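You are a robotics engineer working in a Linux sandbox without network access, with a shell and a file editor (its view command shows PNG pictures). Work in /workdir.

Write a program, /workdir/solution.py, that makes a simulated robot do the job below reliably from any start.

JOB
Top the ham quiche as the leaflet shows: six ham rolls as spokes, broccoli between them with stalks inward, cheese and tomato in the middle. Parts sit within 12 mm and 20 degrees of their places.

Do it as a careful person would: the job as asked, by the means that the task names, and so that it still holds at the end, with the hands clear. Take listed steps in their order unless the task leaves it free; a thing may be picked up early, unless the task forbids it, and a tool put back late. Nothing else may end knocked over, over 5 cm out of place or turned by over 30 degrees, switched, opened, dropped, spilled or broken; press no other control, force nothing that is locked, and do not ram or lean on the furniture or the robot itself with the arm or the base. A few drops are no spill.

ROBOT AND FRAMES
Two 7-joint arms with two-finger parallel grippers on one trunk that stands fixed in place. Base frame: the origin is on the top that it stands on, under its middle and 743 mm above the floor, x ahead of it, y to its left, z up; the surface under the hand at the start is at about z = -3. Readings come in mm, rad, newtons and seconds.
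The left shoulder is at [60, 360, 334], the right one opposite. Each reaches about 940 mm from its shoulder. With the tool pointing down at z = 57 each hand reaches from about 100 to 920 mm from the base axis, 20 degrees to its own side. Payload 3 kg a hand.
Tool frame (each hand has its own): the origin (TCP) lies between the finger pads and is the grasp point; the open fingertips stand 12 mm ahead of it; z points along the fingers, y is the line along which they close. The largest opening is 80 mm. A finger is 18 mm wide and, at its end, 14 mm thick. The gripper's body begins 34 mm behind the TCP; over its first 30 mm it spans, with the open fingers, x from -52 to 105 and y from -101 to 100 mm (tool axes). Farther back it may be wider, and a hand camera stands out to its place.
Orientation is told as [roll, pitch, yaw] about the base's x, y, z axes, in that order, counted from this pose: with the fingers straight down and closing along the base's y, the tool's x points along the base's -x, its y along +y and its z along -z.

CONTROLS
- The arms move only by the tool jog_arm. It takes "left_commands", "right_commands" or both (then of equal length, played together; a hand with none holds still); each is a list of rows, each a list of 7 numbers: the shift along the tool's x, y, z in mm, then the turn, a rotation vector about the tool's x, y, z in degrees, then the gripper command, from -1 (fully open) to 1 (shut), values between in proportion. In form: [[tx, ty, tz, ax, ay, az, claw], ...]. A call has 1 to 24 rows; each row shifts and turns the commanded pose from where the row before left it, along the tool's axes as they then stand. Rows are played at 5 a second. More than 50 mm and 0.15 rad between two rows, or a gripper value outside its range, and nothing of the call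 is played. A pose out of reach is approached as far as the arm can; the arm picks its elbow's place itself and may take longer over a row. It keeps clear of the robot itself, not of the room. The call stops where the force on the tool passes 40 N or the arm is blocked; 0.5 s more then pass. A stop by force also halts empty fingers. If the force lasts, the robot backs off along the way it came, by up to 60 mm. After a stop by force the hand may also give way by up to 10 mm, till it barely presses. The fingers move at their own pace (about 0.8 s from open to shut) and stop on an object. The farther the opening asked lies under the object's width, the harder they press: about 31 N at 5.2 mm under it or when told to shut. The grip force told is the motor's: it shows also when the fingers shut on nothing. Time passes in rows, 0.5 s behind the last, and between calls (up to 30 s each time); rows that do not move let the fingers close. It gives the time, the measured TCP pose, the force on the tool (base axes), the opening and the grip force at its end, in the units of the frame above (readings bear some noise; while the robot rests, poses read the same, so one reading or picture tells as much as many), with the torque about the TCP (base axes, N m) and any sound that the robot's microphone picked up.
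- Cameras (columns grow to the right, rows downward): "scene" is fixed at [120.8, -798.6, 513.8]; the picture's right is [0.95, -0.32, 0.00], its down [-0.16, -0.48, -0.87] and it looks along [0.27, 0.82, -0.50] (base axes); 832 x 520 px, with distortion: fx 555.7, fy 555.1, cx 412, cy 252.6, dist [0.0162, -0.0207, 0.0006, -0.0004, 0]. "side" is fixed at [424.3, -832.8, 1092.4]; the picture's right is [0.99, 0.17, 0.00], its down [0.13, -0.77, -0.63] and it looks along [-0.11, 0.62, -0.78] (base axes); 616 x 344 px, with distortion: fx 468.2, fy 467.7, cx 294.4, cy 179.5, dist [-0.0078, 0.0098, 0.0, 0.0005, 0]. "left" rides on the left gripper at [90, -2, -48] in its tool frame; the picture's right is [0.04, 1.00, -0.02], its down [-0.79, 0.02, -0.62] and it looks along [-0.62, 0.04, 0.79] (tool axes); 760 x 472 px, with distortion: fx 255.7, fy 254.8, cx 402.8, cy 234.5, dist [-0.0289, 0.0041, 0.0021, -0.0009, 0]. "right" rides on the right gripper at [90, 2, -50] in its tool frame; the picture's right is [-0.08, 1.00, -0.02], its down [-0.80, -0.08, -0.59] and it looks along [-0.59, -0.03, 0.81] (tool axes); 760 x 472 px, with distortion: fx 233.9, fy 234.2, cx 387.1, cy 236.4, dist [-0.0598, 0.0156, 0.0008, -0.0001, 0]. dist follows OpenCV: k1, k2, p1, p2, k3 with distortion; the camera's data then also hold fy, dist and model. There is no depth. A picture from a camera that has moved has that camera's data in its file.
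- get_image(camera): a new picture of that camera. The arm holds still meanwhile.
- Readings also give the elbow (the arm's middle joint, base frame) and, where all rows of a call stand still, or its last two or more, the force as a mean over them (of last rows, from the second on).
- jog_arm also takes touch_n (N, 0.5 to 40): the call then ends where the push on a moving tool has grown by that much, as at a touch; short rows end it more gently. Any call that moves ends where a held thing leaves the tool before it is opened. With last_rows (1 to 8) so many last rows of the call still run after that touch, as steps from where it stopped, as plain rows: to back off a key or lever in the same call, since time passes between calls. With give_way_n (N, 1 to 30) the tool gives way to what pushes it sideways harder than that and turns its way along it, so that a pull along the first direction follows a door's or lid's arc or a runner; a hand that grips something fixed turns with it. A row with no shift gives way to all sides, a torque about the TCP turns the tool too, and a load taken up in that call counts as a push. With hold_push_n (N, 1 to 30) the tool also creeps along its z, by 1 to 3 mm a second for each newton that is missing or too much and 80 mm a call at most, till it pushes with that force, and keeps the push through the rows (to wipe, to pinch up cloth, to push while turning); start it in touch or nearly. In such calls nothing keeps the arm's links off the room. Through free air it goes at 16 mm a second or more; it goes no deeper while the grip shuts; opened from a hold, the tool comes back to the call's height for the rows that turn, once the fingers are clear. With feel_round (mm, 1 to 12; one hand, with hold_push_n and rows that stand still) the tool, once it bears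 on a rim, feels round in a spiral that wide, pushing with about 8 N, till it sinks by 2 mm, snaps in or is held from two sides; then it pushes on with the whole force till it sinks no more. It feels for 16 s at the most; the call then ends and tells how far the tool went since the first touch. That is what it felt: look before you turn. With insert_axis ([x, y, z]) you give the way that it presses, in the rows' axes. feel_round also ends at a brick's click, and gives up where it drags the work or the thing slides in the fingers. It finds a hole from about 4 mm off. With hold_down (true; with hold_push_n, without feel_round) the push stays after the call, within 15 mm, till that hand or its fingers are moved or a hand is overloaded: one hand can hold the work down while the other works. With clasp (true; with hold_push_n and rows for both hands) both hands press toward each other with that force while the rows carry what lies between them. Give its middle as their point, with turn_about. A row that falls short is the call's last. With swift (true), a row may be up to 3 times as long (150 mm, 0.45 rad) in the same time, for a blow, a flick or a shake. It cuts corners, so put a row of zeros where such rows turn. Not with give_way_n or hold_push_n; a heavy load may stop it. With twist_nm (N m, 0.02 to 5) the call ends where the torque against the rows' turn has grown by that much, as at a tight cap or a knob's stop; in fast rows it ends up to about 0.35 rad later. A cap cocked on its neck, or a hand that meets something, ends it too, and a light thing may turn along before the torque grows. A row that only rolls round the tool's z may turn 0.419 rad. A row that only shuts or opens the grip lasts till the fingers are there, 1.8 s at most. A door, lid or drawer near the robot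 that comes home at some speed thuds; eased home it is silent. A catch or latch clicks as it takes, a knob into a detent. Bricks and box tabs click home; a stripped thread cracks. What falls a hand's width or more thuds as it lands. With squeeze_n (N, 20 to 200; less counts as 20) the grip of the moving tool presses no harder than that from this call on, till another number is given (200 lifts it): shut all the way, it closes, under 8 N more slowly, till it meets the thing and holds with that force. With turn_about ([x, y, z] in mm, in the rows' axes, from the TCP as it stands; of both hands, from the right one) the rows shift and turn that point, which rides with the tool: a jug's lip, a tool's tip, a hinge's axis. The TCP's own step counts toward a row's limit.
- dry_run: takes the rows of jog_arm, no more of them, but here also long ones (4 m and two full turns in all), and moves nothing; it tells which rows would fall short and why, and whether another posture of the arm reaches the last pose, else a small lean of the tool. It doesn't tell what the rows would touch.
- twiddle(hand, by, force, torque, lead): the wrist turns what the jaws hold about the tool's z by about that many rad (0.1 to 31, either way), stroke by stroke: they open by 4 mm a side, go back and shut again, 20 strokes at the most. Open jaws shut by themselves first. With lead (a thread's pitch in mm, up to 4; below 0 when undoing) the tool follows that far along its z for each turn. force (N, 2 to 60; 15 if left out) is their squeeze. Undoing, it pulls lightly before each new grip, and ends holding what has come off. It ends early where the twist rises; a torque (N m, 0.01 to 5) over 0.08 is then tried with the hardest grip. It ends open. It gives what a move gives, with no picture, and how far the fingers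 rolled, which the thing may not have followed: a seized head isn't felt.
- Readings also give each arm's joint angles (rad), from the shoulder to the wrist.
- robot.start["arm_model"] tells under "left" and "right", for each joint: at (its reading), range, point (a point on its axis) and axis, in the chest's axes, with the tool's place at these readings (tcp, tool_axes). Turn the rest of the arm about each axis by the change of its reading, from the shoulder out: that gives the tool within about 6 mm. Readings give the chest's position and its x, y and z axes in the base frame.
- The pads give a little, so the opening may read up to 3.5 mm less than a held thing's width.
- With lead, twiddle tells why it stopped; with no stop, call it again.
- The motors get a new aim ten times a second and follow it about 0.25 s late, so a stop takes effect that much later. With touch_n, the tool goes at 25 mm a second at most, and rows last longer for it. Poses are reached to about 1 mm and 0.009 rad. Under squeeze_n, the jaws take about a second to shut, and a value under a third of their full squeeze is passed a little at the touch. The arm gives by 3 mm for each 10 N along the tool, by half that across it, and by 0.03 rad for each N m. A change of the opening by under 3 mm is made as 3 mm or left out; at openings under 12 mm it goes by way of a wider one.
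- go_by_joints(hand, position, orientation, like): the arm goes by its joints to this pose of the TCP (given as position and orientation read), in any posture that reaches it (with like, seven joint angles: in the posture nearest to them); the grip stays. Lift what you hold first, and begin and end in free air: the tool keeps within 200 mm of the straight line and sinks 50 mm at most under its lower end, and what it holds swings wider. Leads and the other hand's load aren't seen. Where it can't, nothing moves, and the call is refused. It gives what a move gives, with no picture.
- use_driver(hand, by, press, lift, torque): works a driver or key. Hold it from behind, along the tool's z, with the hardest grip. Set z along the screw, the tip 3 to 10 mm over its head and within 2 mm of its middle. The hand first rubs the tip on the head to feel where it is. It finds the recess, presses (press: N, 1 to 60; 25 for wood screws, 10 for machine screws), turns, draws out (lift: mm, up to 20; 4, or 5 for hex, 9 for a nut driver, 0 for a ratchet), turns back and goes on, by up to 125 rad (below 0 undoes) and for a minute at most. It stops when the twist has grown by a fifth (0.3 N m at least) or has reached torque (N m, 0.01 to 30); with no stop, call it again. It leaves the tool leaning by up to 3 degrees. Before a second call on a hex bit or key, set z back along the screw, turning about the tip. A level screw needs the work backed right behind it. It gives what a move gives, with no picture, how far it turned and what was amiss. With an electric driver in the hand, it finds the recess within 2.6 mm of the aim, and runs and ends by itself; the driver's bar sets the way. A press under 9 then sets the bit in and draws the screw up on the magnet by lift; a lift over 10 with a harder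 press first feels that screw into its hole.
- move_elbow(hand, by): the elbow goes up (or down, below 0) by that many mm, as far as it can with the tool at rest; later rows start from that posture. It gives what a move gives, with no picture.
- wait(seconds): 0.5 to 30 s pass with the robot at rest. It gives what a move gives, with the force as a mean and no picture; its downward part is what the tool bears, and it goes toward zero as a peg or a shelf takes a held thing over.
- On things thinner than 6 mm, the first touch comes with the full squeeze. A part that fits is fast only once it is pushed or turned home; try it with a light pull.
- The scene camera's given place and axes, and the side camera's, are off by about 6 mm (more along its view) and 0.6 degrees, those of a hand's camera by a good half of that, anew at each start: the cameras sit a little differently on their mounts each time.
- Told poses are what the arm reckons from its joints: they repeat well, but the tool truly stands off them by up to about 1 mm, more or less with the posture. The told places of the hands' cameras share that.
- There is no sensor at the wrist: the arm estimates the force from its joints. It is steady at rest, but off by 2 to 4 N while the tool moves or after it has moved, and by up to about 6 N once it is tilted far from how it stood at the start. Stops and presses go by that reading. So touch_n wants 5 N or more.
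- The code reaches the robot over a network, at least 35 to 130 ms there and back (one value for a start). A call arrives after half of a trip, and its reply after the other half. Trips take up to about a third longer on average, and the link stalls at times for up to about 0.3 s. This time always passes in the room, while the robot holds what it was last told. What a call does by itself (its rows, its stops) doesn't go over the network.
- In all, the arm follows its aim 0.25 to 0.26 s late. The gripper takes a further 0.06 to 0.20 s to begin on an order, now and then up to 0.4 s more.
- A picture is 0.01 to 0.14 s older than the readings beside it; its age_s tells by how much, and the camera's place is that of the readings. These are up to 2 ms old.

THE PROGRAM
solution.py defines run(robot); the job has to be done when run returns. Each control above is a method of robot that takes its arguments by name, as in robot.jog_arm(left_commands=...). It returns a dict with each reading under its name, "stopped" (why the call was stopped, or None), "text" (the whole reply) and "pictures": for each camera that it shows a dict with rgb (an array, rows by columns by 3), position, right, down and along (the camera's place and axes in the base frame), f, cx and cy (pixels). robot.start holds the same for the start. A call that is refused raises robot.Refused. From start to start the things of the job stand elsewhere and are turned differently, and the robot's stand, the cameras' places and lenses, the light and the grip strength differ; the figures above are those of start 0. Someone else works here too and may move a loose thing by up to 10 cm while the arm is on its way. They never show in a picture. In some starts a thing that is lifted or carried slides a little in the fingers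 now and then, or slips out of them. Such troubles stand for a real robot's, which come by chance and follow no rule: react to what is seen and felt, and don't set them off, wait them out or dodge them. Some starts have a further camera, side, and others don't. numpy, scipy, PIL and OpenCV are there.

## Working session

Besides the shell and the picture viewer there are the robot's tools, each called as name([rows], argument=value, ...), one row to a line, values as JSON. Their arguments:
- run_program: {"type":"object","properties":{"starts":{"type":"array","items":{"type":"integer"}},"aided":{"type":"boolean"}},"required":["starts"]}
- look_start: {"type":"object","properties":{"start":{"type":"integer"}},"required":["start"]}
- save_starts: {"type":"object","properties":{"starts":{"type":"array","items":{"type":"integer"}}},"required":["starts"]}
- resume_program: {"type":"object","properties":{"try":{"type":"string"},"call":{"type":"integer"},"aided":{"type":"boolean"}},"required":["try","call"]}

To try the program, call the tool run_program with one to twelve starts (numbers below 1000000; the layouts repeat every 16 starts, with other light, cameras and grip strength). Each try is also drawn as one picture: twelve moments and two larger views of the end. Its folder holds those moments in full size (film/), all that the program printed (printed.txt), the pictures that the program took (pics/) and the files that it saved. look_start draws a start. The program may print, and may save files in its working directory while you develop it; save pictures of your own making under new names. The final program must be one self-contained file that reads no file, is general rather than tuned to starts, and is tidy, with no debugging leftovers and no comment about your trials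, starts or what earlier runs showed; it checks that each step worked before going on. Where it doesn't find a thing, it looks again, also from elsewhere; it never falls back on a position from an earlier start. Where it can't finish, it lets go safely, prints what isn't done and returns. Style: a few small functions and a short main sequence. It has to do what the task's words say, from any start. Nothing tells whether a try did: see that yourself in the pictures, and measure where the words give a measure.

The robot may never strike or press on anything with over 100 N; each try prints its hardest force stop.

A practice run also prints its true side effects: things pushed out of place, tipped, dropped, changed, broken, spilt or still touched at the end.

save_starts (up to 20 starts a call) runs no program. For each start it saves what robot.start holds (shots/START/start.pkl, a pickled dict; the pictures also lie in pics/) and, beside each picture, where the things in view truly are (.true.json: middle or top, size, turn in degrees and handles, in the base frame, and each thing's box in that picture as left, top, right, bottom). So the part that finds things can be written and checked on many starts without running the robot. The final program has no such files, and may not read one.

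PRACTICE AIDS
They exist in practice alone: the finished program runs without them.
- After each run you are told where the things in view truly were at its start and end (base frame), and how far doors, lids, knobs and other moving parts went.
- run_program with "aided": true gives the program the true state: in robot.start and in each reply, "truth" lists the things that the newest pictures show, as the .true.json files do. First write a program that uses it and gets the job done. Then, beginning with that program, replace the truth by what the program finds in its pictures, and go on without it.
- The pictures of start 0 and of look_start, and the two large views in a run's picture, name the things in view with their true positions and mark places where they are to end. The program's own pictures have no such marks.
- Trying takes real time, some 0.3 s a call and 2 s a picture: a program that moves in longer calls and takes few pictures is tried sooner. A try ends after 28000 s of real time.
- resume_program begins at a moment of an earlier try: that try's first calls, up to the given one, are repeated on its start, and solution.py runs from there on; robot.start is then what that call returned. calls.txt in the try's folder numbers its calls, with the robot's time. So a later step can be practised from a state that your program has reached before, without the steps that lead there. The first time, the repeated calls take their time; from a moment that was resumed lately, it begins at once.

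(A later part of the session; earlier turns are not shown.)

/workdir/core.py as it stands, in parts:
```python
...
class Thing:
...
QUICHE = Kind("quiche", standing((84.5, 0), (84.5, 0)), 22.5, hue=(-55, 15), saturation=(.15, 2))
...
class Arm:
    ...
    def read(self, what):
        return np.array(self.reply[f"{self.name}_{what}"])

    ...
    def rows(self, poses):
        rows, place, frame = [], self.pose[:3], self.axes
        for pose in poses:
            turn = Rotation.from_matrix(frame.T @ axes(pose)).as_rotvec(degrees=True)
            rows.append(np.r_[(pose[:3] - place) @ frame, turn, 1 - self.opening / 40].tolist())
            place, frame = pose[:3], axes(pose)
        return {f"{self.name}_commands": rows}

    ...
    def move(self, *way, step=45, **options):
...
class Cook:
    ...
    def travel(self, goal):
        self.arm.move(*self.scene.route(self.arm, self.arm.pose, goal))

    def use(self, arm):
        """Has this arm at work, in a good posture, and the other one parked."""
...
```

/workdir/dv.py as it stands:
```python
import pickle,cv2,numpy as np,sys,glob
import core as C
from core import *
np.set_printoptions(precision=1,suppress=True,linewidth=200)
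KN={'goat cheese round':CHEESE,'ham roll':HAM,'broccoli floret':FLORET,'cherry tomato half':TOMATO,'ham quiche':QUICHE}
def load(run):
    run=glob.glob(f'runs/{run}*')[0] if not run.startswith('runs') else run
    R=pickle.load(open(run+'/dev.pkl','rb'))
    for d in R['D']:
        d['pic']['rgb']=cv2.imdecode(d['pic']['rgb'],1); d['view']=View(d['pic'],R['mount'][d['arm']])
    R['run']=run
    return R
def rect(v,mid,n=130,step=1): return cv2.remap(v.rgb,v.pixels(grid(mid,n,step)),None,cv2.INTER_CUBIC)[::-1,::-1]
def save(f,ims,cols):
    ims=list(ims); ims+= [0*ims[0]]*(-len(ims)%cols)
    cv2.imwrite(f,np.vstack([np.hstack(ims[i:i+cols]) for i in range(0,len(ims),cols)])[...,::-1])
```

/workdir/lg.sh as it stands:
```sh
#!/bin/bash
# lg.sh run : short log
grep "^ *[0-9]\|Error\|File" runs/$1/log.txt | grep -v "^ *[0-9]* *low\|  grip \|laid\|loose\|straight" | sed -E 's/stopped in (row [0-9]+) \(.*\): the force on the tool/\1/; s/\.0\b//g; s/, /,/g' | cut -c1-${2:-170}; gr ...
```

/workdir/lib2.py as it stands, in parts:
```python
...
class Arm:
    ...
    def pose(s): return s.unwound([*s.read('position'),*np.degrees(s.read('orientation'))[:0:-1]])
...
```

run_program(starts=[4,5,7,8,13,10], aided=true)

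```text
start 4: the program ran to its end; ended at 683 s after 451 calls; force stops 0; side effects: none; picture: runs/037_start4/film.png
truly, at the start (base frame, mm): ham quiche middle [321.0, -19.0, 18.0], turned -103.0 degrees; broccoli floret middle [287.0, 344.0, 7.0], turned 105.0 degrees; broccoli floret middle [190.0, 360.0, 3.0], turned -58.0 degrees; broccoli floret middle [277.0, 241.0, 7.0], turned 138.0 degrees; broccoli floret middle [381.0, 483.0, 3.0], turned -64.0 degrees; broccoli floret middle [352.0, 305.0, 7.0], turned -28.0 degrees; broccoli floret middle [330.0, 246.0, 7.0], turned 135.0 degrees; ham roll middle [291.0, -187.0, 13.0], turned 157.0 degrees; ham roll middle [298.0, -242.0, 13.0], turned 3.0 degrees; ham roll middle [284.0, -297.0, 13.0], turned -162.0 degrees; ham roll middle [369.0, -183.0, 13.0], turned -53.0 degrees; ham roll middle [388.0, -231.0, 13.0], turned 16.0 degrees; ham roll middle [380.0, -297.0, 13.0], turned -123.0 degrees; goat cheese round middle [311.0, -432.0, 6.0], turned -46.0 degrees; cherry tomato half middle [231.0, -306.0, 8.0], turned 146.0 degrees; quiche leaflet middle [599.0, 88.0, 127.0], turned -87.0 degrees
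truly, at the end (base frame, mm): ham quiche middle [321.0, -19.0, 18.0], turned -103.0 degrees; broccoli floret middle [291.0, 37.0, 29.0], turned 122.0 degrees; broccoli floret middle [190.0, 360.0, 3.0], turned -58.0 degrees; broccoli floret middle [385.0, -19.0, 29.0], turned -1.0 degrees; broccoli floret middle [355.0, -75.0, 29.0], turned -61.0 degrees; broccoli floret middle [291.0, -75.0, 29.0], turned -120.0 degrees; broccoli floret middle [352.0, 34.0, 29.0], turned 61.0 degrees; ham roll middle [291.0, -187.0, 13.0], turned 157.0 degrees; ham roll middle [298.0, -242.0, 13.0], turned 3.0 degrees; ham roll middle [284.0, -297.0, 13.0], turned -162.0 degrees; ham roll middle [369.0, -183.0, 13.0], turned -53.0 degrees; ham roll middle [388.0, -231.0, 13.0], turned 16.0 degrees; ham roll middle [380.0, -297.0, 13.0], turned -123.0 degrees; goat cheese round middle [322.0, -20.0, 27.0], turned 134.0 degrees; cherry tomato half middle [231.0, -306.0, 8.0], turned 146.0 degrees; small juice bottle middle [332.0, 690.0, 46.0], turned 96.0 degrees
truly, parts that move: window handle turns from 0 (shut) to 90 (open) degrees: 0 at the start, 0 to 0 on the way, 0 at the end
Not done: a broccoli floret could not be put in its place

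start 5: the program ran to its end; ended at 621 s after 649 calls; force stops 0; side effects: none; picture: runs/037_start5/film.png
truly, at the start (base frame, mm): ham quiche middle [272.0, 147.0, 19.0], turned -123.0 degrees; broccoli floret middle [313.0, 499.0, 8.0], turned -68.0 degrees; broccoli floret middle [265.0, 434.0, 8.0], turned 45.0 degrees; broccoli floret middle [270.0, 385.0, 8.0], turned 16.0 degrees; broccoli floret middle [388.0, 480.0, 8.0], turned 106.0 degrees; broccoli floret middle [376.0, 400.0, 8.0], turned 88.0 degrees; broccoli floret middle [336.0, 363.0, 8.0], turned -172.0 degrees; ham roll middle [127.0, -57.0, 13.0], turned -25.0 degrees; ham roll middle [120.0, -104.0, 13.0], turned -15.0 degrees; ham roll middle [90.0, -153.0, 13.0], turned -10.0 degrees; ham roll middle [211.0, -51.0, 13.0], turned 157.0 degrees; ham roll middle [209.0, -106.0, 13.0], turned 10.0 degrees; ham roll middle [184.0, -168.0, 13.0], turned 50.0 degrees; goat cheese round middle [10.0, -243.0, 8.0], turned -159.0 degrees; cherry tomato half middle [58.0, -72.0, 10.0], turned -63.0 degrees; quiche leaflet middle [498.0, 68.0, 128.0], turned -104.0 degrees
truly, at the end (base frame, mm): ham quiche middle [272.0, 147.0, 19.0], turned -123.0 degrees; broccoli floret middle [313.0, 499.0, 8.0], turned -68.0 degrees; broccoli floret middle [265.0, 434.0, 8.0], turned 45.0 degrees; broccoli floret middle [270.0, 385.0, 8.0], turned 16.0 degrees; broccoli floret middle [388.0, 480.0, 8.0], turned 106.0 degrees; broccoli floret middle [376.0, 400.0, 8.0], turned 88.0 degrees; broccoli floret middle [336.0, 363.0, 8.0], turned -172.0 degrees; ham roll middle [162.0, -67.0, 13.0], turned -24.0 degrees; ham roll middle [156.0, -113.0, 13.0], turned -15.0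 degrees; ham roll middle [126.0, -163.0, 13.0], turned -9.0 degrees; ham roll middle [245.0, -59.0, 13.0], turned 158.0 degrees; ham roll middle [245.0, -114.0, 13.0], turned 11.0 degrees; ham roll middle [220.0, -177.0, 13.0], turned 50.0 degrees; goat cheese round middle [12.0, -244.0, 2.0], turned -160.0 degrees; cherry tomato half middle [63.0, -72.0, 4.0], turned -57.0 degrees; window handle middle [565.0, -439.0, 482.0], turned to 0.0 degrees (shut 0.0, open 90.0)
truly, parts that move: window handle turns from 0 (shut) to 90 (open) degrees: 0 at the start, 0 to 0 on the way, 0 at the end
cheese round: the right arm fell short; looking again
Not done: a cheese round could not be put in its place

start 7: the program ran to its end; ended at 1091 s after 614 calls; force stops 0; side effects: none; picture: runs/037_start7/film.png
truly, at the start (base frame, mm): ham quiche middle [247.0, -143.0, 18.0], turned -67.0 degrees; broccoli floret middle [129.0, 158.0, 7.0], turned -152.0 degrees; broccoli floret middle [187.0, 85.0, 7.0], turned 83.0 degrees; broccoli floret middle [223.0, 206.0, 7.0], turned 159.0 degrees; broccoli floret middle [207.0, 171.0, 7.0], turned -176.0 degrees; broccoli floret middle [242.0, 126.0, 7.0], turned -64.0 degrees; ham roll middle [261.0, -323.0, 12.0], turned -128.0 degrees; ham roll middle [284.0, -373.0, 12.0], turned -116.0 degrees; ham roll middle [284.0, -437.0, 12.0], turned -171.0 degrees; ham roll middle [356.0, -309.0, 12.0], turned -1.0 degrees; ham roll middle [340.0, -360.0, 12.0], turned 123.0 degrees; ham roll middle [353.0, -418.0, 12.0], turned 179.0 degrees; goat cheese round middle [263.0, -537.0, 11.0], turned 137.0 degrees; cherry tomato half middle [210.0, -456.0, 2.0], turned 116.0 degrees; quiche leaflet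 middle [529.0, -161.0, 127.0], turned -86.0 degrees; ham board middle [318.0, -411.0, -1.0], turned -81.0 degrees
truly, at the end (base frame, mm): ham quiche middle [247.0, -143.0, 18.0], turned -67.0 degrees; broccoli floret middle [278.0, -198.0, 29.0], turned -60.0 degrees; broccoli floret middle [216.0, -90.0, 29.0], turned 121.0 degrees; broccoli floret middle [280.0, -89.0, 29.0], turned 60.0 degrees; broccoli floret middle [184.0, -143.0, 29.0], turned -178.0 degrees; broccoli floret middle [310.0, -144.0, 29.0], turned -3.0 degrees; broccoli floret middle [216.0, -195.0, 29.0], turned -119.0 degrees; ham roll middle [296.0, -115.0, 28.0], turned -150.0 degrees; ham roll middle [247.0, -88.0, 28.0], turned -90.0 degrees; ham roll middle [294.0, -171.0, 28.0], turned 150.0 degrees; ham roll middle [200.0, -171.0, 28.0], turned -149.0 degrees; ham roll middle [248.0, -198.0, 28.0], turned 90.0 degrees; ham roll middle [199.0, -116.0, 28.0], turned -30.0 degrees; goat cheese round middle [247.0, -145.0, 27.0], turned -73.0 degrees; cherry tomato half middle [248.0, -145.0, 41.0], turned -153.0 degrees; brunch leaflet middle [318.0, 757.0, 127.0], turned -76.0 degrees
truly, parts that move: window handle turns from 0 (shut) to 90 (open) degrees: 0 at the start, 0 to 0 on the way, 0 at the end
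The quiche is topped.

start 8: the program ran to its end; ended at 828 s after 510 calls; force stops 0; side effects: none; picture: runs/037_start8/film.png
truly, at the start (base frame, mm): ham quiche middle [339.0, -103.0, 22.0], turned -82.0 degrees; broccoli floret middle [280.0, 240.0, 11.0], turned -65.0 degrees; broccoli floret middle [164.0, 246.0, 7.0], turned 66.0 degrees; broccoli floret middle [320.0, 270.0, 11.0], turned -44.0 degrees; broccoli floret middle [273.0, 195.0, 11.0], turned -153.0 degrees; broccoli floret middle [336.0, 125.0, 11.0], turned -100.0 degrees; ham roll middle [315.0, -306.0, 17.0], turned -145.0 degrees; ham roll middle [321.0, -388.0, 17.0], turned 90.0 degrees; ham roll middle [371.0, -415.0, 17.0], turned -153.0 degrees; ham roll middle [394.0, -275.0, 17.0], turned -105.0 degrees; ham roll middle [422.0, -334.0, 17.0], turned 11.0 degrees; ham roll middle [446.0, -388.0, 17.0], turned -31.0 degrees; goat cheese round middle [338.0, -515.0, 12.0], turned -57.0 degrees; cherry tomato half middle [240.0, -369.0, 7.0], turned -59.0 degrees; quiche leaflet middle [607.0, -67.0, 131.0], turned -80.0 degrees; ham board middle [395.0, -385.0, 4.0], turned -66.0 degrees
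truly, at the end (base frame, mm): ham quiche middle [339.0, -103.0, 22.0], turned -82.0 degrees; broccoli floret middle [309.0, -157.0, 33.0], turned -121.0 degrees; broccoli floret middle [371.0, -49.0, 33.0], turned 61.0 degrees; broccoli floret middle [370.0, -159.0, 33.0], turned -56.0 degrees; broccoli floret middle [405.0, -104.0, 33.0], turned 1.0 degrees; broccoli floret middle [274.0, -107.0, 33.0], turned 170.0 degrees; ham roll middle [315.0, -306.0, 17.0], turned -145.0 degrees; ham roll middle [321.0, -388.0, 17.0], turned 90.0 degrees; ham roll middle [371.0, -415.0, 17.0], turned -153.0 degrees; ham roll middle [394.0, -275.0, 17.0], turned -105.0 degrees; ham roll middle [423.0, -334.0, 17.0], turned 11.0 degrees; ham roll middle [446.0, -388.0, 17.0], turned -31.0 degrees; goat cheese round middle [342.0, -105.0, 31.0], turned 0.0 degrees; cherry tomato half middle [240.0, -369.0, 7.0], turned -59.0 degrees; small juice bottle middle [301.0, 596.0, 50.0], turned 99.0 degrees; boiled egg middle [241.0, 662.0, 30.0], turned 99.0 degrees
Not done: a broccoli floret could not be put in its place

start 13: the program ran to its end; ended at 936 s after 515 calls; force stops 0; side effects: none; picture: runs/037_start13/film.png
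truly, at the start (base frame, mm): ham quiche middle [304.0, 5.0, 23.0], turned -102.0 degrees; broccoli floret middle [175.0, 406.0, 9.0], turned 64.0 degrees; broccoli floret middle [280.0, 334.0, 13.0], turned 133.0 degrees; broccoli floret middle [277.0, 252.0, 13.0], turned -11.0 degrees; broccoli floret middle [367.0, 332.0, 13.0], turned 172.0 degrees; broccoli floret middle [374.0, 275.0, 13.0], turned 37.0 degrees; broccoli floret middle [334.0, 235.0, 13.0], turned 33.0 degrees; ham roll middle [263.0, -174.0, 18.0], turned -164.0 degrees; ham roll middle [260.0, -223.0, 18.0], turned -5.0 degrees; ham roll middle [238.0, -290.0, 18.0], turned -27.0 degrees; ham roll middle [350.0, -175.0, 18.0], turned -168.0 degrees; ham roll middle [348.0, -226.0, 18.0], turned -6.0 degrees; ham roll middle [332.0, -297.0, 18.0], turned -44.0 degrees; goat cheese round middle [359.0, -418.0, 12.0], turned 143.0 degrees; cherry tomato half middle [216.0, -352.0, 18.0], turned -96.0 degrees; quiche leaflet middle [578.0, 6.0, 133.0], turned -89.0 degrees
truly, at the end (base frame, mm): ham quiche middle [304.0, 5.0, 23.0], turned -102.0 degrees; broccoli floret middle [330.0, -45.0, 35.0], turned -66.0 degrees; broccoli floret middle [337.0, 59.0, 35.0], turned 66.0 degrees; broccoli floret middle [274.0, -51.0, 35.0], turned -119.0 degrees; broccoli floret middle [368.0, 4.0, 35.0], turned 1.0 degrees; broccoli floret middle [240.0, 5.0, 35.0], turned -180.0 degrees; broccoli floret middle [273.0, 59.0, 35.0], turned 119.0 degrees; ham roll middle [257.0, -23.0, 34.0], turned -150.0 degrees; ham roll middle [305.0, 60.0, 34.0], turned 90.0 degrees; ham roll middle [304.0, -52.0, 34.0], turned 90.0 degrees; ham roll middle [355.0, -25.0, 34.0], turned -30.0 degrees; ham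 roll middle [352.0, 30.0, 34.0], turned 30.0 degrees; ham roll middle [257.0, 33.0, 34.0], turned -30.0 degrees; goat cheese round middle [305.0, 5.0, 32.0], turned 142.0 degrees; cherry tomato half middle [306.0, 4.0, 47.0], turned 84.0 degrees; small juice bottle middle [347.0, 702.0, 51.0], turned 92.0 degrees
truly, parts that move: window handle turns from 0 (shut) to 90 (open) degrees: 0 at the start, 0 to 0 on the way, 0 at the end
The quiche is topped.

start 10: the program ran to its end; ended at 1049 s after 571 calls; force stops 0; side effects: none; picture: runs/037_start10/film.png
truly, at the start (base frame, mm): ham quiche middle [320.0, -100.0, 20.0], turned -59.0 degrees; broccoli floret middle [217.0, 241.0, 9.0], turned 71.0 degrees; broccoli floret middle [202.0, 172.0, 9.0], turned -20.0 degrees; broccoli floret middle [218.0, 110.0, 9.0], turned -66.0 degrees; broccoli floret middle [301.0, 246.0, 9.0], turned 111.0 degrees; broccoli floret middle [279.0, 50.0, 5.0], turned -53.0 degrees; broccoli floret middle [314.0, 136.0, 9.0], turned 124.0 degrees; ham roll middle [309.0, -292.0, 14.0], turned 168.0 degrees; ham roll middle [321.0, -356.0, 14.0], turned 120.0 degrees; ham roll middle [325.0, -422.0, 14.0], turned 2.0 degrees; ham roll middle [413.0, -317.0, 14.0], turned 0.0 degrees; ham roll middle [408.0, -363.0, 14.0], turned -27.0 degrees; ham roll middle [402.0, -427.0, 14.0], turned 20.0 degrees; goat cheese round middle [407.0, -513.0, 13.0], turned 32.0 degrees; cherry tomato half middle [210.0, -394.0, 5.0], turned -79.0 degrees; quiche leaflet middle [577.0, -85.0, 129.0], turned -77.0 degrees
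truly, at the end (base frame, mm): ham quiche middle [320.0, -100.0, 20.0], turned -59.0 degrees; broccoli floret middle [289.0, -46.0, 31.0], turned 120.0 degrees; broccoli floret middle [288.0, -156.0, 31.0], turned -119.0 degrees; broccoli floret middle [257.0, -101.0, 31.0], turned 180.0 degrees; broccoli floret middle [352.0, -156.0, 31.0], turned -60.0 degrees; broccoli floret middle [382.0, -98.0, 31.0], turned 2.0 degrees; broccoli floret middle [351.0, -46.0, 31.0], turned 60.0 degrees; ham roll middle [321.0, -157.0, 30.0], turned -90.0 degrees; ham roll middle [320.0, -42.0, 30.0], turned 90.0 degrees; ham roll middle [273.0, -74.0, 30.0], turned 150.0 degrees; ham roll middle [369.0, -73.0, 30.0], turned 30.0 degrees; ham roll middle [371.0, -128.0, 30.0], turned 150.0 degrees; ham roll middle [270.0, -129.0, 30.0], turned 30.0 degrees; goat cheese round middle [322.0, -102.0, 29.0], turned 62.0 degrees; cherry tomato half middle [321.0, -100.0, 44.0], turned -48.0 degrees; small juice bottle middle [241.0, 579.0, 48.0], turned 101.0 degrees
The quiche is topped.
```

```bash
cd /workdir && ./lg.sh 037_start4 170 | tail -n +8 | head -22; echo; ./lg.sh 037_start5 330 | head -14; echo; ./lg.sh 037_start8 170 | tail -n +4 | head -24
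```

```text
  326 MOVE call 214 left b[352.1,305.2,6.8]331(0.81) (5.5,0) (0,0,2.5,0) room 16.6 -> [287,-79,37,240,0] room 5.1
  368 MOVE call 234 left b[381.1,482.7,2.8]297(0.66) (5.5,0) (0,0,2.5,0) room 23.2 -> [356,-80,37,300,0] room 5.1
  401 SLIDE call 249 p[311.4,290.1,18.3]0(0.67) 11 goals [[346.1,270.1,18.3]]
  422 slid True
  485 plan right b[190.7,359.9,2.8]300(0.74) 1 targets risk 14 False 1 dry 0s short: row 8,9 (row 8: the arm would meet the robot's body; short b
  485 plan right b[190.7,359.9,2.8]300(0.74) 156 targets risk 14 False 1 dry 1s short: row 8,9 (row 8: the arm would meet the robot's body; short b
  485 SLIDE call 300 p[346.8,271.7,18.3]0(0.69) 1 goals [[336.5,233.1,18.3]]
  507 slid True
  562 plan right b[189.9,359.7,2.8]300(0.71) 1 targets risk 14 False 1 dry 0s short: row 8,9 (row 8: the arm would meet the robot's body; short b
  562 plan right b[189.9,359.7,2.8]300(0.71) 156 targets risk 14 False 3 dry 1s short: row 8,9 (row 8: the arm would meet the robot's body; short b
  562 SLIDE call 350 p[335.9,234.8,18.3]0(0.70) 0 goals []
  562 slid False
  562 plan right b[189.9,359.7,2.8]300(0.71) 1 targets risk inf False 3 dry 0s short: row 8,9 (row 8: the arm would meet the other arm; short by 8
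  562 plan right b[189.9,359.7,2.8]300(0.71) 156 targets risk inf False 5 dry 1s short: row 8,9 (row 8: the arm would meet the other arm; short by 1
  674 plan right b[190,359.8,2.8]300(0.70) 1 targets risk 14 False 1 dry 0s short: row 8,9 (row 8: the arm would meet the robot's body; short b
  674 plan right b[190,359.8,2.8]300(0.70) 156 targets risk 14 False 3 dry 1s short: row 8,9 (row 8: the arm would meet the robot's body; short b
  674 SLIDE call 441 p[335.8,234.8,18.3]0(0.70) 0 goals []
  674 slid False
  674 plan right b[190,359.8,2.8]300(0.70) 1 targets risk inf False 3 dry 0s short: row 8,9 (row 8: the arm would meet the other arm; short by 5
  674 plan right b[190,359.8,2.8]300(0.70) 156 targets risk inf False 5 dry 1s short: row 8,9 (row 8: the arm would meet the other arm; short by 6
  683 END real 859s cpu 150s
  659 laid [321.3, -20.1] c0:0.7,-0.3,0 b300:5.7,1.5,-2 b120:5.5,-1.7,5 b0:5.4,0.1,-1 b240:3.4,1.4,-2 b60:2.7,-0.3,2

  124 set up call 120 table -4.8 tall 4294 [[0.8,2.1,-8.2,-0,-0,0.2],[2.2,3.1,8.3,-0,-0.1,0.1]]
  176 plan left c[10.1,-242.7,8]0(0.86) 1 targets risk 10 False 4 dry 1s hort: row 8,9 (row 8: the arm would meet the robot's body; short by
  183 plan right c[10.1,-242.7,8]0(0.86) 1 targets risk 14 False 1 dry 0s short: row 8,9 (row 8: joint 4 at its end (1 is at the shoulder); s
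  191 plan left c[10.1,-242.7,8]0(0.86) 1 targets risk 14 False 12 dry 1s hort: row 8,9 (row 8: the arm would meet the robot's body; short by
  199 plan right c[10.1,-242.7,8]0(0.86) 5 targets risk 14 False 2 dry 0s short: row 8,9 (row 8: joint 4 at its end (1 is at the shoulder); s
  207 plan left c[10.1,-242.7,8]0(0.86) 5 targets risk 14 False 12 dry 2s hort: row 8,9 (row 8: the arm would meet the robot's body; short by
  207 SLIDE call 171 B[146.3,-142.6,0.2]76(0.76) 2 goals [[155.9,-103.8,0.2]]
  224 slid True
  291 plan left c[12.2,-243.5,1.7]0(0.89) 1 targets risk 7.5 False 2 dry 0s hort: row 8,9 (row 8: the arm would meet the robot's body; short by
  291 plan left c[12.2,-243.5,1.7]0(0.89) 1 targets risk 10 False 5 dry 0s hort: row 8,9 (row 8: the arm would meet the robot's body; short by
  299 plan right c[12.2,-243.5,1.7]0(0.89) 1 targets risk 14 False 2 dry 0s short: row 9 (row 9: the arm would meet the robot's body; short by 3
  306 plan left c[12.2,-243.5,1.7]0(0.89) 1 targets risk 14 False 17 dry 0s hort: row 8,9 (row 8: the arm would meet the robot's body; short by
  314 plan right c[12.2,-243.5,1.7]0(0.89) 5 targets risk 14 True 9 dry 0s 
  314 MOVE call 266 right c[12.2,-243.5,1.7]0(0.89) (0,90) (0,48,2.5,3) room 4 -> [183,-239,24,90,48] room 5.5

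  196 MOVE call 144 left b[279.7,240.1,11.1]294(0.73) (5.5,0) (0,20,2.5,0) room 9.7 -> [306,-163,44,240,20] room 6.1
  228 MOVE call 162 left b[273.6,194.8,11.1]204(0.64) (5.5,0) (180,20,2.5,0) room 17.2 -> [409,-103,44,180,20] room 4.1
  268 SLIDE call 179 p[302.4,195.6,22.6]0(0.69) 12 goals [[337,175.6,22.6]]
  288 slid True
  343 plan right b[164.5,247.7,7.1]69(0.60) 4 targets risk 10 False 1 dry 0s short: row 8,9 (row 8: the arm would meet the robot's body; short b
  343 plan right b[164.5,247.7,7.1]69(0.60) 4 targets risk 14 False 3 dry 0s short: row 8,9 (row 8: the arm would meet the robot's body; short b
  343 plan right b[164.5,247.7,7.1]69(0.60) 96 targets risk 14 True 6 dry 1s 
  343 MOVE call 232 right b[164.5,247.7,7.1]69(0.60) (0,90) (0,-15,2.5,0) room 6.2 -> [308,148,21,210,-15] room 15.8
  439 MOVE call 288 left b[308.5,146.7,11.1]114(0.73) (5.5,0) (180,0,2.5,0) room 18.4 -> [374,-44,41,240,0] room 5.1
  470 SLIDE call 304 p[338.4,177.6,22.6]0(0.69) 6 goals [[338.4,217.6,22.6]]
  492 slid True
  538 SLIDE call 346 p[312.9,152.6,22.6]0(0.68) 4 goals [[274.2,142.2,22.6]]
  576 slid True
  631 SLIDE call 396 p[276.8,139.8,22.6]0(0.69) 0 goals []
  631 slid False
  642 plan left b[297.2,214.3,11.1]313(0.80) 3 targets risk inf True 2 dry 0s 
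  642 MOVE call 400 left b[297.2,214.3,11.1]313(0.80) (8,-30) (0,40,2.5,3) room 4.1 -> [375,-168,58,270,40] room 4.1
  677 SLIDE call 416 p[276.8,139.8,22.6]0(0.69) 0 goals []
  677 slid False
  677 plan left b[308.4,69.4,11.5]261(0.68) 2 targets risk inf True 2 dry 0s 
  677 MOVE call 418 left b[308.4,69.4,11.5]261(0.68) (5.5,10) (0,0,5,-6) room 1.6 -> [277,-103,44,190,0] room 7.2
  718 SLIDE call 434 p[276.8,139.8,22.6]0(0.69) 0 goals []
  718 slid False
  818 SLIDE call 508 p[277.3,137.8,22.6]0(0.70) 0 goals []
```

```bash
cd /workdir && awk '$1>=465 && $1<=632' runs/037_start8/log.txt | grep -v laid | cut -c1-230; python3 - <<'EOF'
from dv import *
R=load('037_start8')
ims=[]
for t0 in (20,300,500,590):
    D=[d for d in R['D'] if d['clock']>t0 and d['tag']=='survey' and d['arm']=='left']
    for d in (D[0],D[6]):
        ims.append(rect(d['view'],[300,160,R['table']+15],100,2)); 
    print(D[0]['clock'],sorted({(x['name'][:3],)+tuple(x['centre']) for d in D[:8] for x in d['truth'] if ('broc' in x['name'] or 'plate' in x['name']) and x['centre'][1]>0}))
save('v1.png',[cv2.resize(i,None,fx=1.5,fy=1.5) for i in ims[::2]+ims[1::2]],4)
EOF
```

```text
  470 SLIDE call 304 p[338.4,177.6,22.6]0(0.69) 6 goals [[338.4, 217.6, 22.6]]
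  487   low [284.6, 123.9, 25.6, -135.0, 0.0] err [0.7, -0.2, 1.1] F [-0.1, 0.8, 1.4] w 25.0 0.1 J [0.3, 0.3, 0.3, 2.8, -1.0, 0.1, -0.8]
  492 slid True
  518 loose 1 p[312.9,152.6,22.6]0(0.68) b[329.1,228.3,11.1]317(0.81) b[346.5,83.2,11.1]260(0.70)
  538 SLIDE call 346 p[312.9,152.6,22.6]0(0.68) 4 goals [[274.2, 142.2, 22.6]]
  550   straight [-0.6, -0.8, 1.6, 2.4, 1.0, 1.0, 0.2] 546.6 [0.8, 0.0, 0.1, 2.5, 0.0, 0.6, 0.9] None
  558   straight [-0.2, -0.9, -0.6, 2.5, -0.5, 1.5, 0.5] 555.9 [0.1, -0.8, -0.0, 2.6, 0.0, 1.4, 0.1] None
  571   low [239.4, 132.9, 25.6, -165.0, 0.0] err [1.0, 0.2, -0.5] F [-1.3, 2.0, 1.4] w 23.8 0.0 J [1.0, 0.5, 0.2, 2.3, -0.2, 0.3, -2.0]
  576 slid True
  590   straight [-0.1, -1.0, -0.7, 2.5, -0.6, 1.5, 0.6] 587.8 [0.1, -0.8, 0.0, 2.6, 0.0, 1.4, 0.1] None
  612 loose 1 p[276.8,139.8,22.6]0(0.69) b[297.2,214.3,11.1]313(0.80) b[308.4,69.4,11.5]261(0.68) b[556.1,108.6,7.1]47(0.55)
  631 SLIDE call 396 p[276.8,139.8,22.6]0(0.69) 0 goals []
  631 slid False
21.7 [('bro', 164.0, 246.0, 7.0), ('bro', 273.0, 195.0, 11.0), ('bro', 280.0, 240.0, 11.0), ('bro', 313.0, 61.0, 7.0), ('bro', 313.0, 62.0, 7.0), ('bro', 320.0, 270.0, 11.0), ('bro', 336.0, 125.0, 11.0), ('bro', 355.0, 252.0, 11.0), ('bro', 371.0, 107.0, 11.0), ('flo', 303.0, 196.0, 11.0), ('flo', 338.0, 178.0, 11.0)]
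300.8 [('bro', 164.0, 246.0, 7.0), ('bro', 308.0, 147.0, 11.0), ('bro', 313.0, 61.0, 7.0), ('bro', 355.0, 252.0, 11.0), ('bro', 371.0, 107.0, 11.0), ('flo', 338.0, 178.0, 11.0)]
500.5 [('bro', 329.0, 228.0, 11.0), ('bro', 346.0, 83.0, 11.0), ('flo', 313.0, 154.0, 11.0)]
593.4 [('bro', 297.0, 214.0, 11.0), ('bro', 309.0, 69.0, 11.0), ('flo', 277.0, 141.0, 11.0)]
```

View /workdir/v1.png

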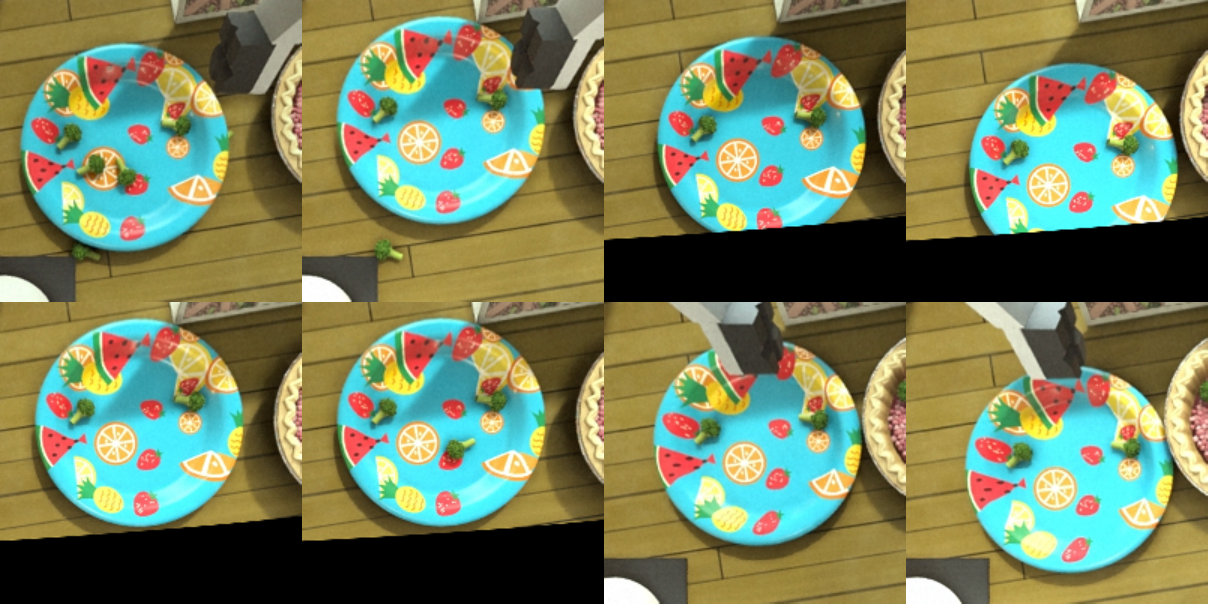

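```bash
cd /workdir && awk '$1>=314 && $1<=420' runs/037_start5/log.txt | grep -v "laid\|loose" | cut -c1-420 | head -12; grep -h "right" runs/037_start5/dry.txt | head -12 | cut -c1-260; python3 - <<'EOF'
from dv import *
R=load('037_start4')
ims=[]
for t0,k in ((20,0),(430,0),(430,1)):
    D=[d for d in R['D'] if d['clock']>t0 and d['tag']=='survey' and d['arm']=='left']
    im=np.ascontiguousarray(rect(D[k]['view'],[370,300,R['table']+15],200,1.5))
    if t0==20:
      for p in R['tall']: cv2.circle(im,(int(200-(p[1]-300)/1.5),int(200-(p[0]-370)/1.5)),1,(255,0,0))
    ims.append(im)
save('v1.png',ims,3)
EOF
```

```text
  314   straight [-0.5, -0.8, -0.4, 2.5, -0.3, 1.4, 0.3] 312.0 [0.1, -0.8, 0.0, 2.6, 0.0, 1.4, 0.1] None
  314 plan right c[12.2,-243.5,1.7]0(0.89) 5 targets risk 14 True 9 dry 0s 
  314 MOVE call 266 right c[12.2,-243.5,1.7]0(0.89) (0, 90) (0.0, 48.0, 2.5, 3.0) room 4.0 -> [183.0, -239.0, 24.0, 90.0, 48.0] room 5.5
  326 TROUBLE in jog the right arm fell short ([13.0, -243.0, 11.0, 90.0, 48.0], [12.0, -239.0, 27.0, 89.0, 48.0], [1.19, 0.29, 0.48, 2.95, -0.04, 0.76, 0.18], "right joints allow a turn about the tool's z of: [0.175, 0.0]")
  326 TROUBLE in jog the right arm fell short ([12.0, -239.0, 85.0, 89.0, 48.0], [12.0, -239.0, 27.0, 89.0, 48.0], [1.19, 0.29, 0.48, 2.95, -0.04, 0.76, 0.18], "right hand out of reach, approached as far as the arm can: row 1 (row 1: the arm would meet the robot's body; short by 12.0 mm and 0.0 rad)")
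  383   straight [-0.5, -0.8, -0.4, 2.5, -0.3, 1.4, 0.3] 381.3 [0.1, -0.8, 0.0, 2.6, 0.0, 1.4, 0.1] None
  383 plan left c[12.6,-243.3,1.7]0(0.88) 1 targets risk 7.5 False 2 dry 0s hort: row 8, 9 (row 8: the arm would meet the robot's body; short by
  383 plan left c[12.6,-243.3,1.7]0(0.88) 1 targets risk 10 False 5 dry 0s hort: row 8, 9 (row 8: the arm would meet the robot's body; short by
  391   straight [0.1, -1.2, -0.8, 2.5, -0.7, 1.7, 0.7] 389.1 [0.1, -0.8, 0.0, 2.6, 0.0, 1.4, 0.1] None
  391 plan right c[12.6,-243.3,1.7]0(0.88) 1 targets risk 14 False 1 dry 0s short: row 8, 9 (row 8: the arm would meet the robot's body; short b
  398   straight [-0.5, -0.8, -0.4, 2.5, -0.3, 1.4, 0.3] 396.5 [0.1, -0.8, 0.0, 2.6, 0.0, 1.4, 0.1] None
  398 plan left c[12.6,-243.3,1.7]0(0.88) 1 targets risk 14 False 17 dry 0s hort: row 8, 9 (row 8: the arm would meet the robot's body; short by
136 9 ('right', [4.0, -241.0, 14.0, 165.0, 53.0], [4.0, -241.0, 14.0, 165.0, 53.0]) right hand would fall short: row 8, 9 (row 8: joint 4 at its end (1 is at the shoulder); short by 214.0 mm and 0.611 rad; no clear posture reaches the last pose from here)
155 9 ('right', [4.0, -241.0, 14.0, 165.0, 53.0], [4.0, -241.0, 14.0, 165.0, 53.0]) right hand would fall short: row 8, 9 (row 8: joint 4 at its end (1 is at the shoulder); short by 214.0 mm and 0.611 rad; no clear posture reaches the last pose from here)
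156 9 ('right', [10.0, -243.0, 14.0, 165.0, 53.0], [10.0, -243.0, 14.0, 165.0, 53.0]) right hand would fall short: row 8, 9 (row 8: joint 4 at its end (1 is at the shoulder); short by 212.0 mm and 0.611 rad; no clear posture reaches the last pose from here)
233 9 ('right', [11.0, -241.0, 13.0, 120.0, 48.0], [11.0, -241.0, 13.0, 120.0, 48.0]) right hand would fall short: row 8, 9 (row 8: the arm would meet the robot's body; short by 35.0 mm and 0.087 rad; no clear posture reaches the last pose from here; it does w
234 9 ('right', [12.0, -240.0, 13.0, 90.0, 48.0], [12.0, -240.0, 13.0, 90.0, 48.0]) right hand would fall short: row 9 (row 9: the arm would meet the robot's body; short by 35.0 mm and 0.0 rad; no clear posture reaches the last pose from here; it does with the
258 9 ('right', [10.0, -241.0, 12.0, 135.0, 53.0], [10.0, -241.0, 12.0, 135.0, 53.0]) right hand would fall short: row 8, 9 (row 8: the arm would meet the robot's body; short by 49.0 mm and 0.157 rad; no clear posture reaches the last pose from here; it does w
259 9 ('right', [9.0, -243.0, 12.0, 165.0, 53.0], [9.0, -243.0, 12.0, 165.0, 53.0]) right hand would fall short: row 8, 9 (row 8: joint 4 at its end (1 is at the shoulder); short by 212.0 mm and 0.611 rad; no clear posture reaches the last pose from here)
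260 9 ('right', [11.0, -241.0, 13.0, 120.0, 48.0], [11.0, -241.0, 13.0, 120.0, 48.0]) right hand would fall short: row 8, 9 (row 8: the arm would meet the robot's body; short by 32.0 mm and 0.087 rad; another posture of the arm reaches the last pose)
261 9 ('right', [10.0, -242.0, 12.0, 150.0, 53.0], [10.0, -242.0, 12.0, 150.0, 53.0]) right hand would fall short: row 8, 9 (row 8: joint 2, 4 at its end (1 is at the shoulder); short by 152.0 mm and 0.436 rad; no clear posture reaches the last pose from here)
262 9 ('right', [11.0, -241.0, 12.0, 120.0, 53.0], [11.0, -241.0, 12.0, 120.0, 53.0]) right hand would fall short: row 8, 9 (row 8: the arm would meet the robot's body; short by 32.0 mm and 0.087 rad; another posture of the arm reaches the last pose)
263 9 ('right', [10.0, -241.0, 13.0, 135.0, 48.0], [10.0, -241.0, 13.0, 135.0, 48.0]) right hand would fall short: row 8, 9 (row 8: the arm would meet the robot's body; short by 49.0 mm and 0.14 rad; no clear posture reaches the last pose from here; it does wi
264 9 ('right', [13.0, -241.0, 12.0, 75.0, 53.0], [13.0, -241.0, 12.0, 75.0, 53.0]) right hand would fall short: row 8, 9 (row 8: the arm would meet the robot's body; short by 18.0 mm and 0.052 rad; another posture of the arm reaches the last pose)
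```

View /workdir/v1.png

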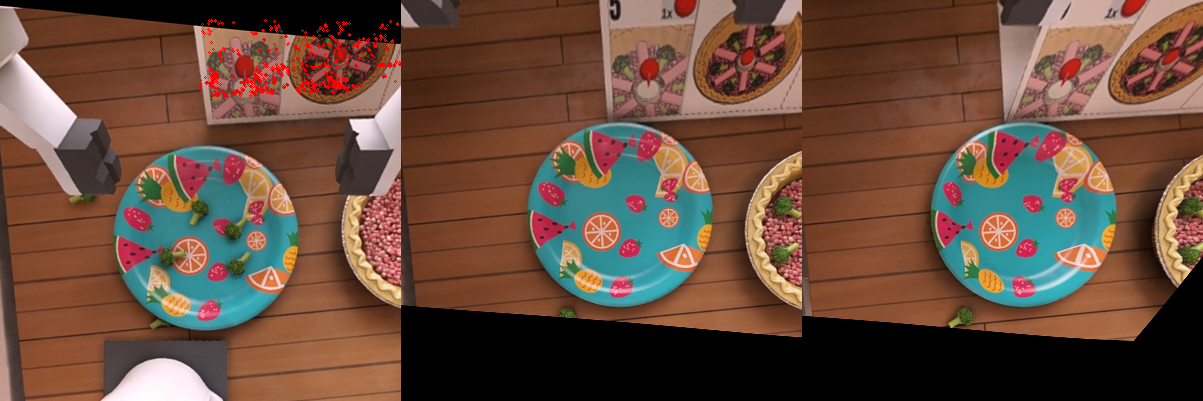

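```bash
cd /workdir && cat core.py > solution.py && cat >> solution.py <<'EOF'


def run(robot):
    cook=Cook(robot); cook.scene.dishes[QUICHE]=Thing(QUICHE,np.array([272,147,19.])); f=open('map.txt','w')
    for arm in cook.arms: arm.move([*arm.pose[:2], 400, 0, 0])
    for arm in cook.arms: arm.move(arm.ready, arm.parked)
    def dry(arm,way):
        t=robot.dry_run(**arm.rows(way))['text']
        return 'O' if 'every row is in reach' in t else 'p' if 'another posture of the arm reaches' in t else 'a' if 'other arm' in t else 'b' if 'body' in t else '.'
    for arm in cook.arms[::-1]:
        cook.use(arm); cook.travel(arm.home); arm.opening=52
        try: arm.move([275,-70,85,75,0])
        except Trouble as e: print(e,file=f)
        zs=(12,25,40,60,85)
        print(arm.name,zs,'yaw 60..95',arm.read('joint angles'),file=f)
        for pitch in (48,50,53,56):
            print('%4d'%pitch,*[''.join(dry(arm,np.linspace(arm.pose,[13,-241,z,yaw,pitch],9)[1:]) for yaw in range(60,100,5)) for z in zs],'|',
              *[''.join(dry(arm,[np.array([13,-241,z,yaw,pitch])]) for yaw in range(60,100,5)) for z in zs],'|',
              *[''.join(dry(arm,[*np.linspace(arm.pose,[70,-170,85,yaw,pitch],8)[1:],*np.linspace([70,-170,85,yaw,pitch],[13,-241,z,yaw,pitch],5)[1:]]) for yaw in range(60,100,5)) for z in zs],file=f,flush=True)
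EOF
```

```text
(no output)
```

run_program(starts=[5], aided=true)

```text
start 5: the program ran to its end; ended at 88 s after 975 calls; force stops 0; side effects: none; picture: runs/038_start5/film.png
truly, at the start (base frame, mm): ham quiche middle [272.0, 147.0, 19.0], turned -123.0 degrees; broccoli floret middle [313.0, 499.0, 8.0], turned -68.0 degrees; broccoli floret middle [265.0, 434.0, 8.0], turned 45.0 degrees; broccoli floret middle [270.0, 385.0, 8.0], turned 16.0 degrees; broccoli floret middle [388.0, 480.0, 8.0], turned 106.0 degrees; broccoli floret middle [376.0, 400.0, 8.0], turned 88.0 degrees; broccoli floret middle [336.0, 363.0, 8.0], turned -172.0 degrees; ham roll middle [127.0, -57.0, 13.0], turned -25.0 degrees; ham roll middle [120.0, -104.0, 13.0], turned -15.0 degrees; ham roll middle [90.0, -153.0, 13.0], turned -10.0 degrees; ham roll middle [211.0, -51.0, 13.0], turned 157.0 degrees; ham roll middle [209.0, -106.0, 13.0], turned 10.0 degrees; ham roll middle [184.0, -168.0, 13.0], turned 50.0 degrees; goat cheese round middle [10.0, -243.0, 8.0], turned -159.0 degrees; cherry tomato half middle [58.0, -72.0, 10.0], turned -63.0 degrees; quiche leaflet middle [498.0, 68.0, 128.0], turned -104.0 degrees
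truly, at the end (base frame, mm): ham quiche middle [272.0, 147.0, 19.0], turned -123.0 degrees; broccoli floret middle [313.0, 499.0, 8.0], turned -68.0 degrees; broccoli floret middle [265.0, 434.0, 8.0], turned 45.0 degrees; broccoli floret middle [270.0, 385.0, 8.0], turned 16.0 degrees; broccoli floret middle [388.0, 480.0, 8.0], turned 106.0 degrees; broccoli floret middle [376.0, 400.0, 8.0], turned 88.0 degrees; broccoli floret middle [336.0, 363.0, 8.0], turned -172.0 degrees; ham roll middle [127.0, -57.0, 13.0], turned -25.0 degrees; ham roll middle [120.0, -104.0, 13.0], turned -15.0 degrees; ham roll middle [90.0, -153.0, 13.0], turned -10.0 degrees; ham roll middle [211.0, -51.0, 13.0], turned 157.0 degrees; ham roll middle [209.0, -106.0, 13.0], turned 10.0 degrees; ham roll middle [184.0, -168.0, 13.0], turned 50.0 degrees; goat cheese round middle [10.0, -243.0, 8.0], turned -159.0 degrees; cherry tomato half middle [58.0, -72.0, 10.0], turned -63.0 degrees; ham board middle [147.0, -143.0, 0.0], turned -104.0 degrees
truly, parts that move: window handle turns from 0 (shut) to 90 (open) degrees: 0 at the start, 0 to 0 on the way, 0 at the end
```

```bash
cd /workdir && cat runs/038_start5/map.txt
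```

```text
right (12, 25, 40, 60, 85) yaw 60..95 [ 0.173  0.08   0.705  2.834 -0.197  0.246 -0.239]
  48 bbbbbbbb bOOppbbb bbbbbbbb .bbbbOOO bbbbbOOO | bbbbbbbb bOOppbbb bbbbbbbb .bbbbOOO bbbbbOOO | bOOOOOOb bbOOOOOb bbbbbOOb bbbbbOOp bbbbbOOp
  50 bOOOOObb bOOOOObb bbbbbOOb bbbbbOOb bbbbbOOb | bOOOOObb bOOOOObb bbbbbOOb bbbbbOOb bbbbbOOb | bOOOOObb bpOOOObb bbbbbOOb bbbbbOOb bbbbbOOb
  53 bOOOOObb bOOOOObb bbbbbObb bbbbbObb bbbbbOOb | bOOOOObb bOOOOObb bbbbbObb bbbbbObb bbbbbOOb | bOOOOObb bpOOOObb bbbbbObb bbbbbObb bbbbbOOb
  56 OOOOObbb bOOOObbb bbbbbObb bbbbbObb bbbbbObb | OOOOObbb bOOOObbb bbbbbObb bbbbbObb bbbbbObb | OOOOObbb bpOOObbb bbbbbObb bbbbbObb bbbbbObb
left (12, 25, 40, 60, 85) yaw 60..95 [-0.068  0.658  1.079  2.375 -1.011  0.686 -3.178]
  48 aaaaaaaa aaaaaaaa aaaaaaaa aaaaaapp aaaaaapp | bbbbbbbb bbbbbbbb bbbbbbbb bbbbbbOO bbbbbbOO | aaaaaaaa aaaaaaaa aaaaaaaa aaaaaaap aaaaaaap
  50 aappaaaa aaaaaaaa aaaaaaaa aaaaaaaa aaaaaapp | bOOpbbbb bbbbbbbb bbbbbbbb bbbbbbOb bbbbbbOp | aapppaaa aaaapaaa aaaaaaaa aaaaaapa aaaaaapp
  53 apppppaa aaaappaa aaaaaaaa aaaaaaaa aaaaaaaa | bOOOOObb bbbOOObb bbbbbbbb bbbbbbbb bbbbbbOb | apppppaa aaaappaa aaaaaaaa aaaaaaaa aaaaaaaa
  56 apppaaaa aaaaaaaa aaaaaaaa aaaaaaaa aaaaaaaa | bOOO..bb bbbb...b bbbbb.bb bbbbbbbb bbbbbbbb | apppaaaa aaaaaaaa aaaaaaaa aaaaaaaa aaaaaaaa
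```

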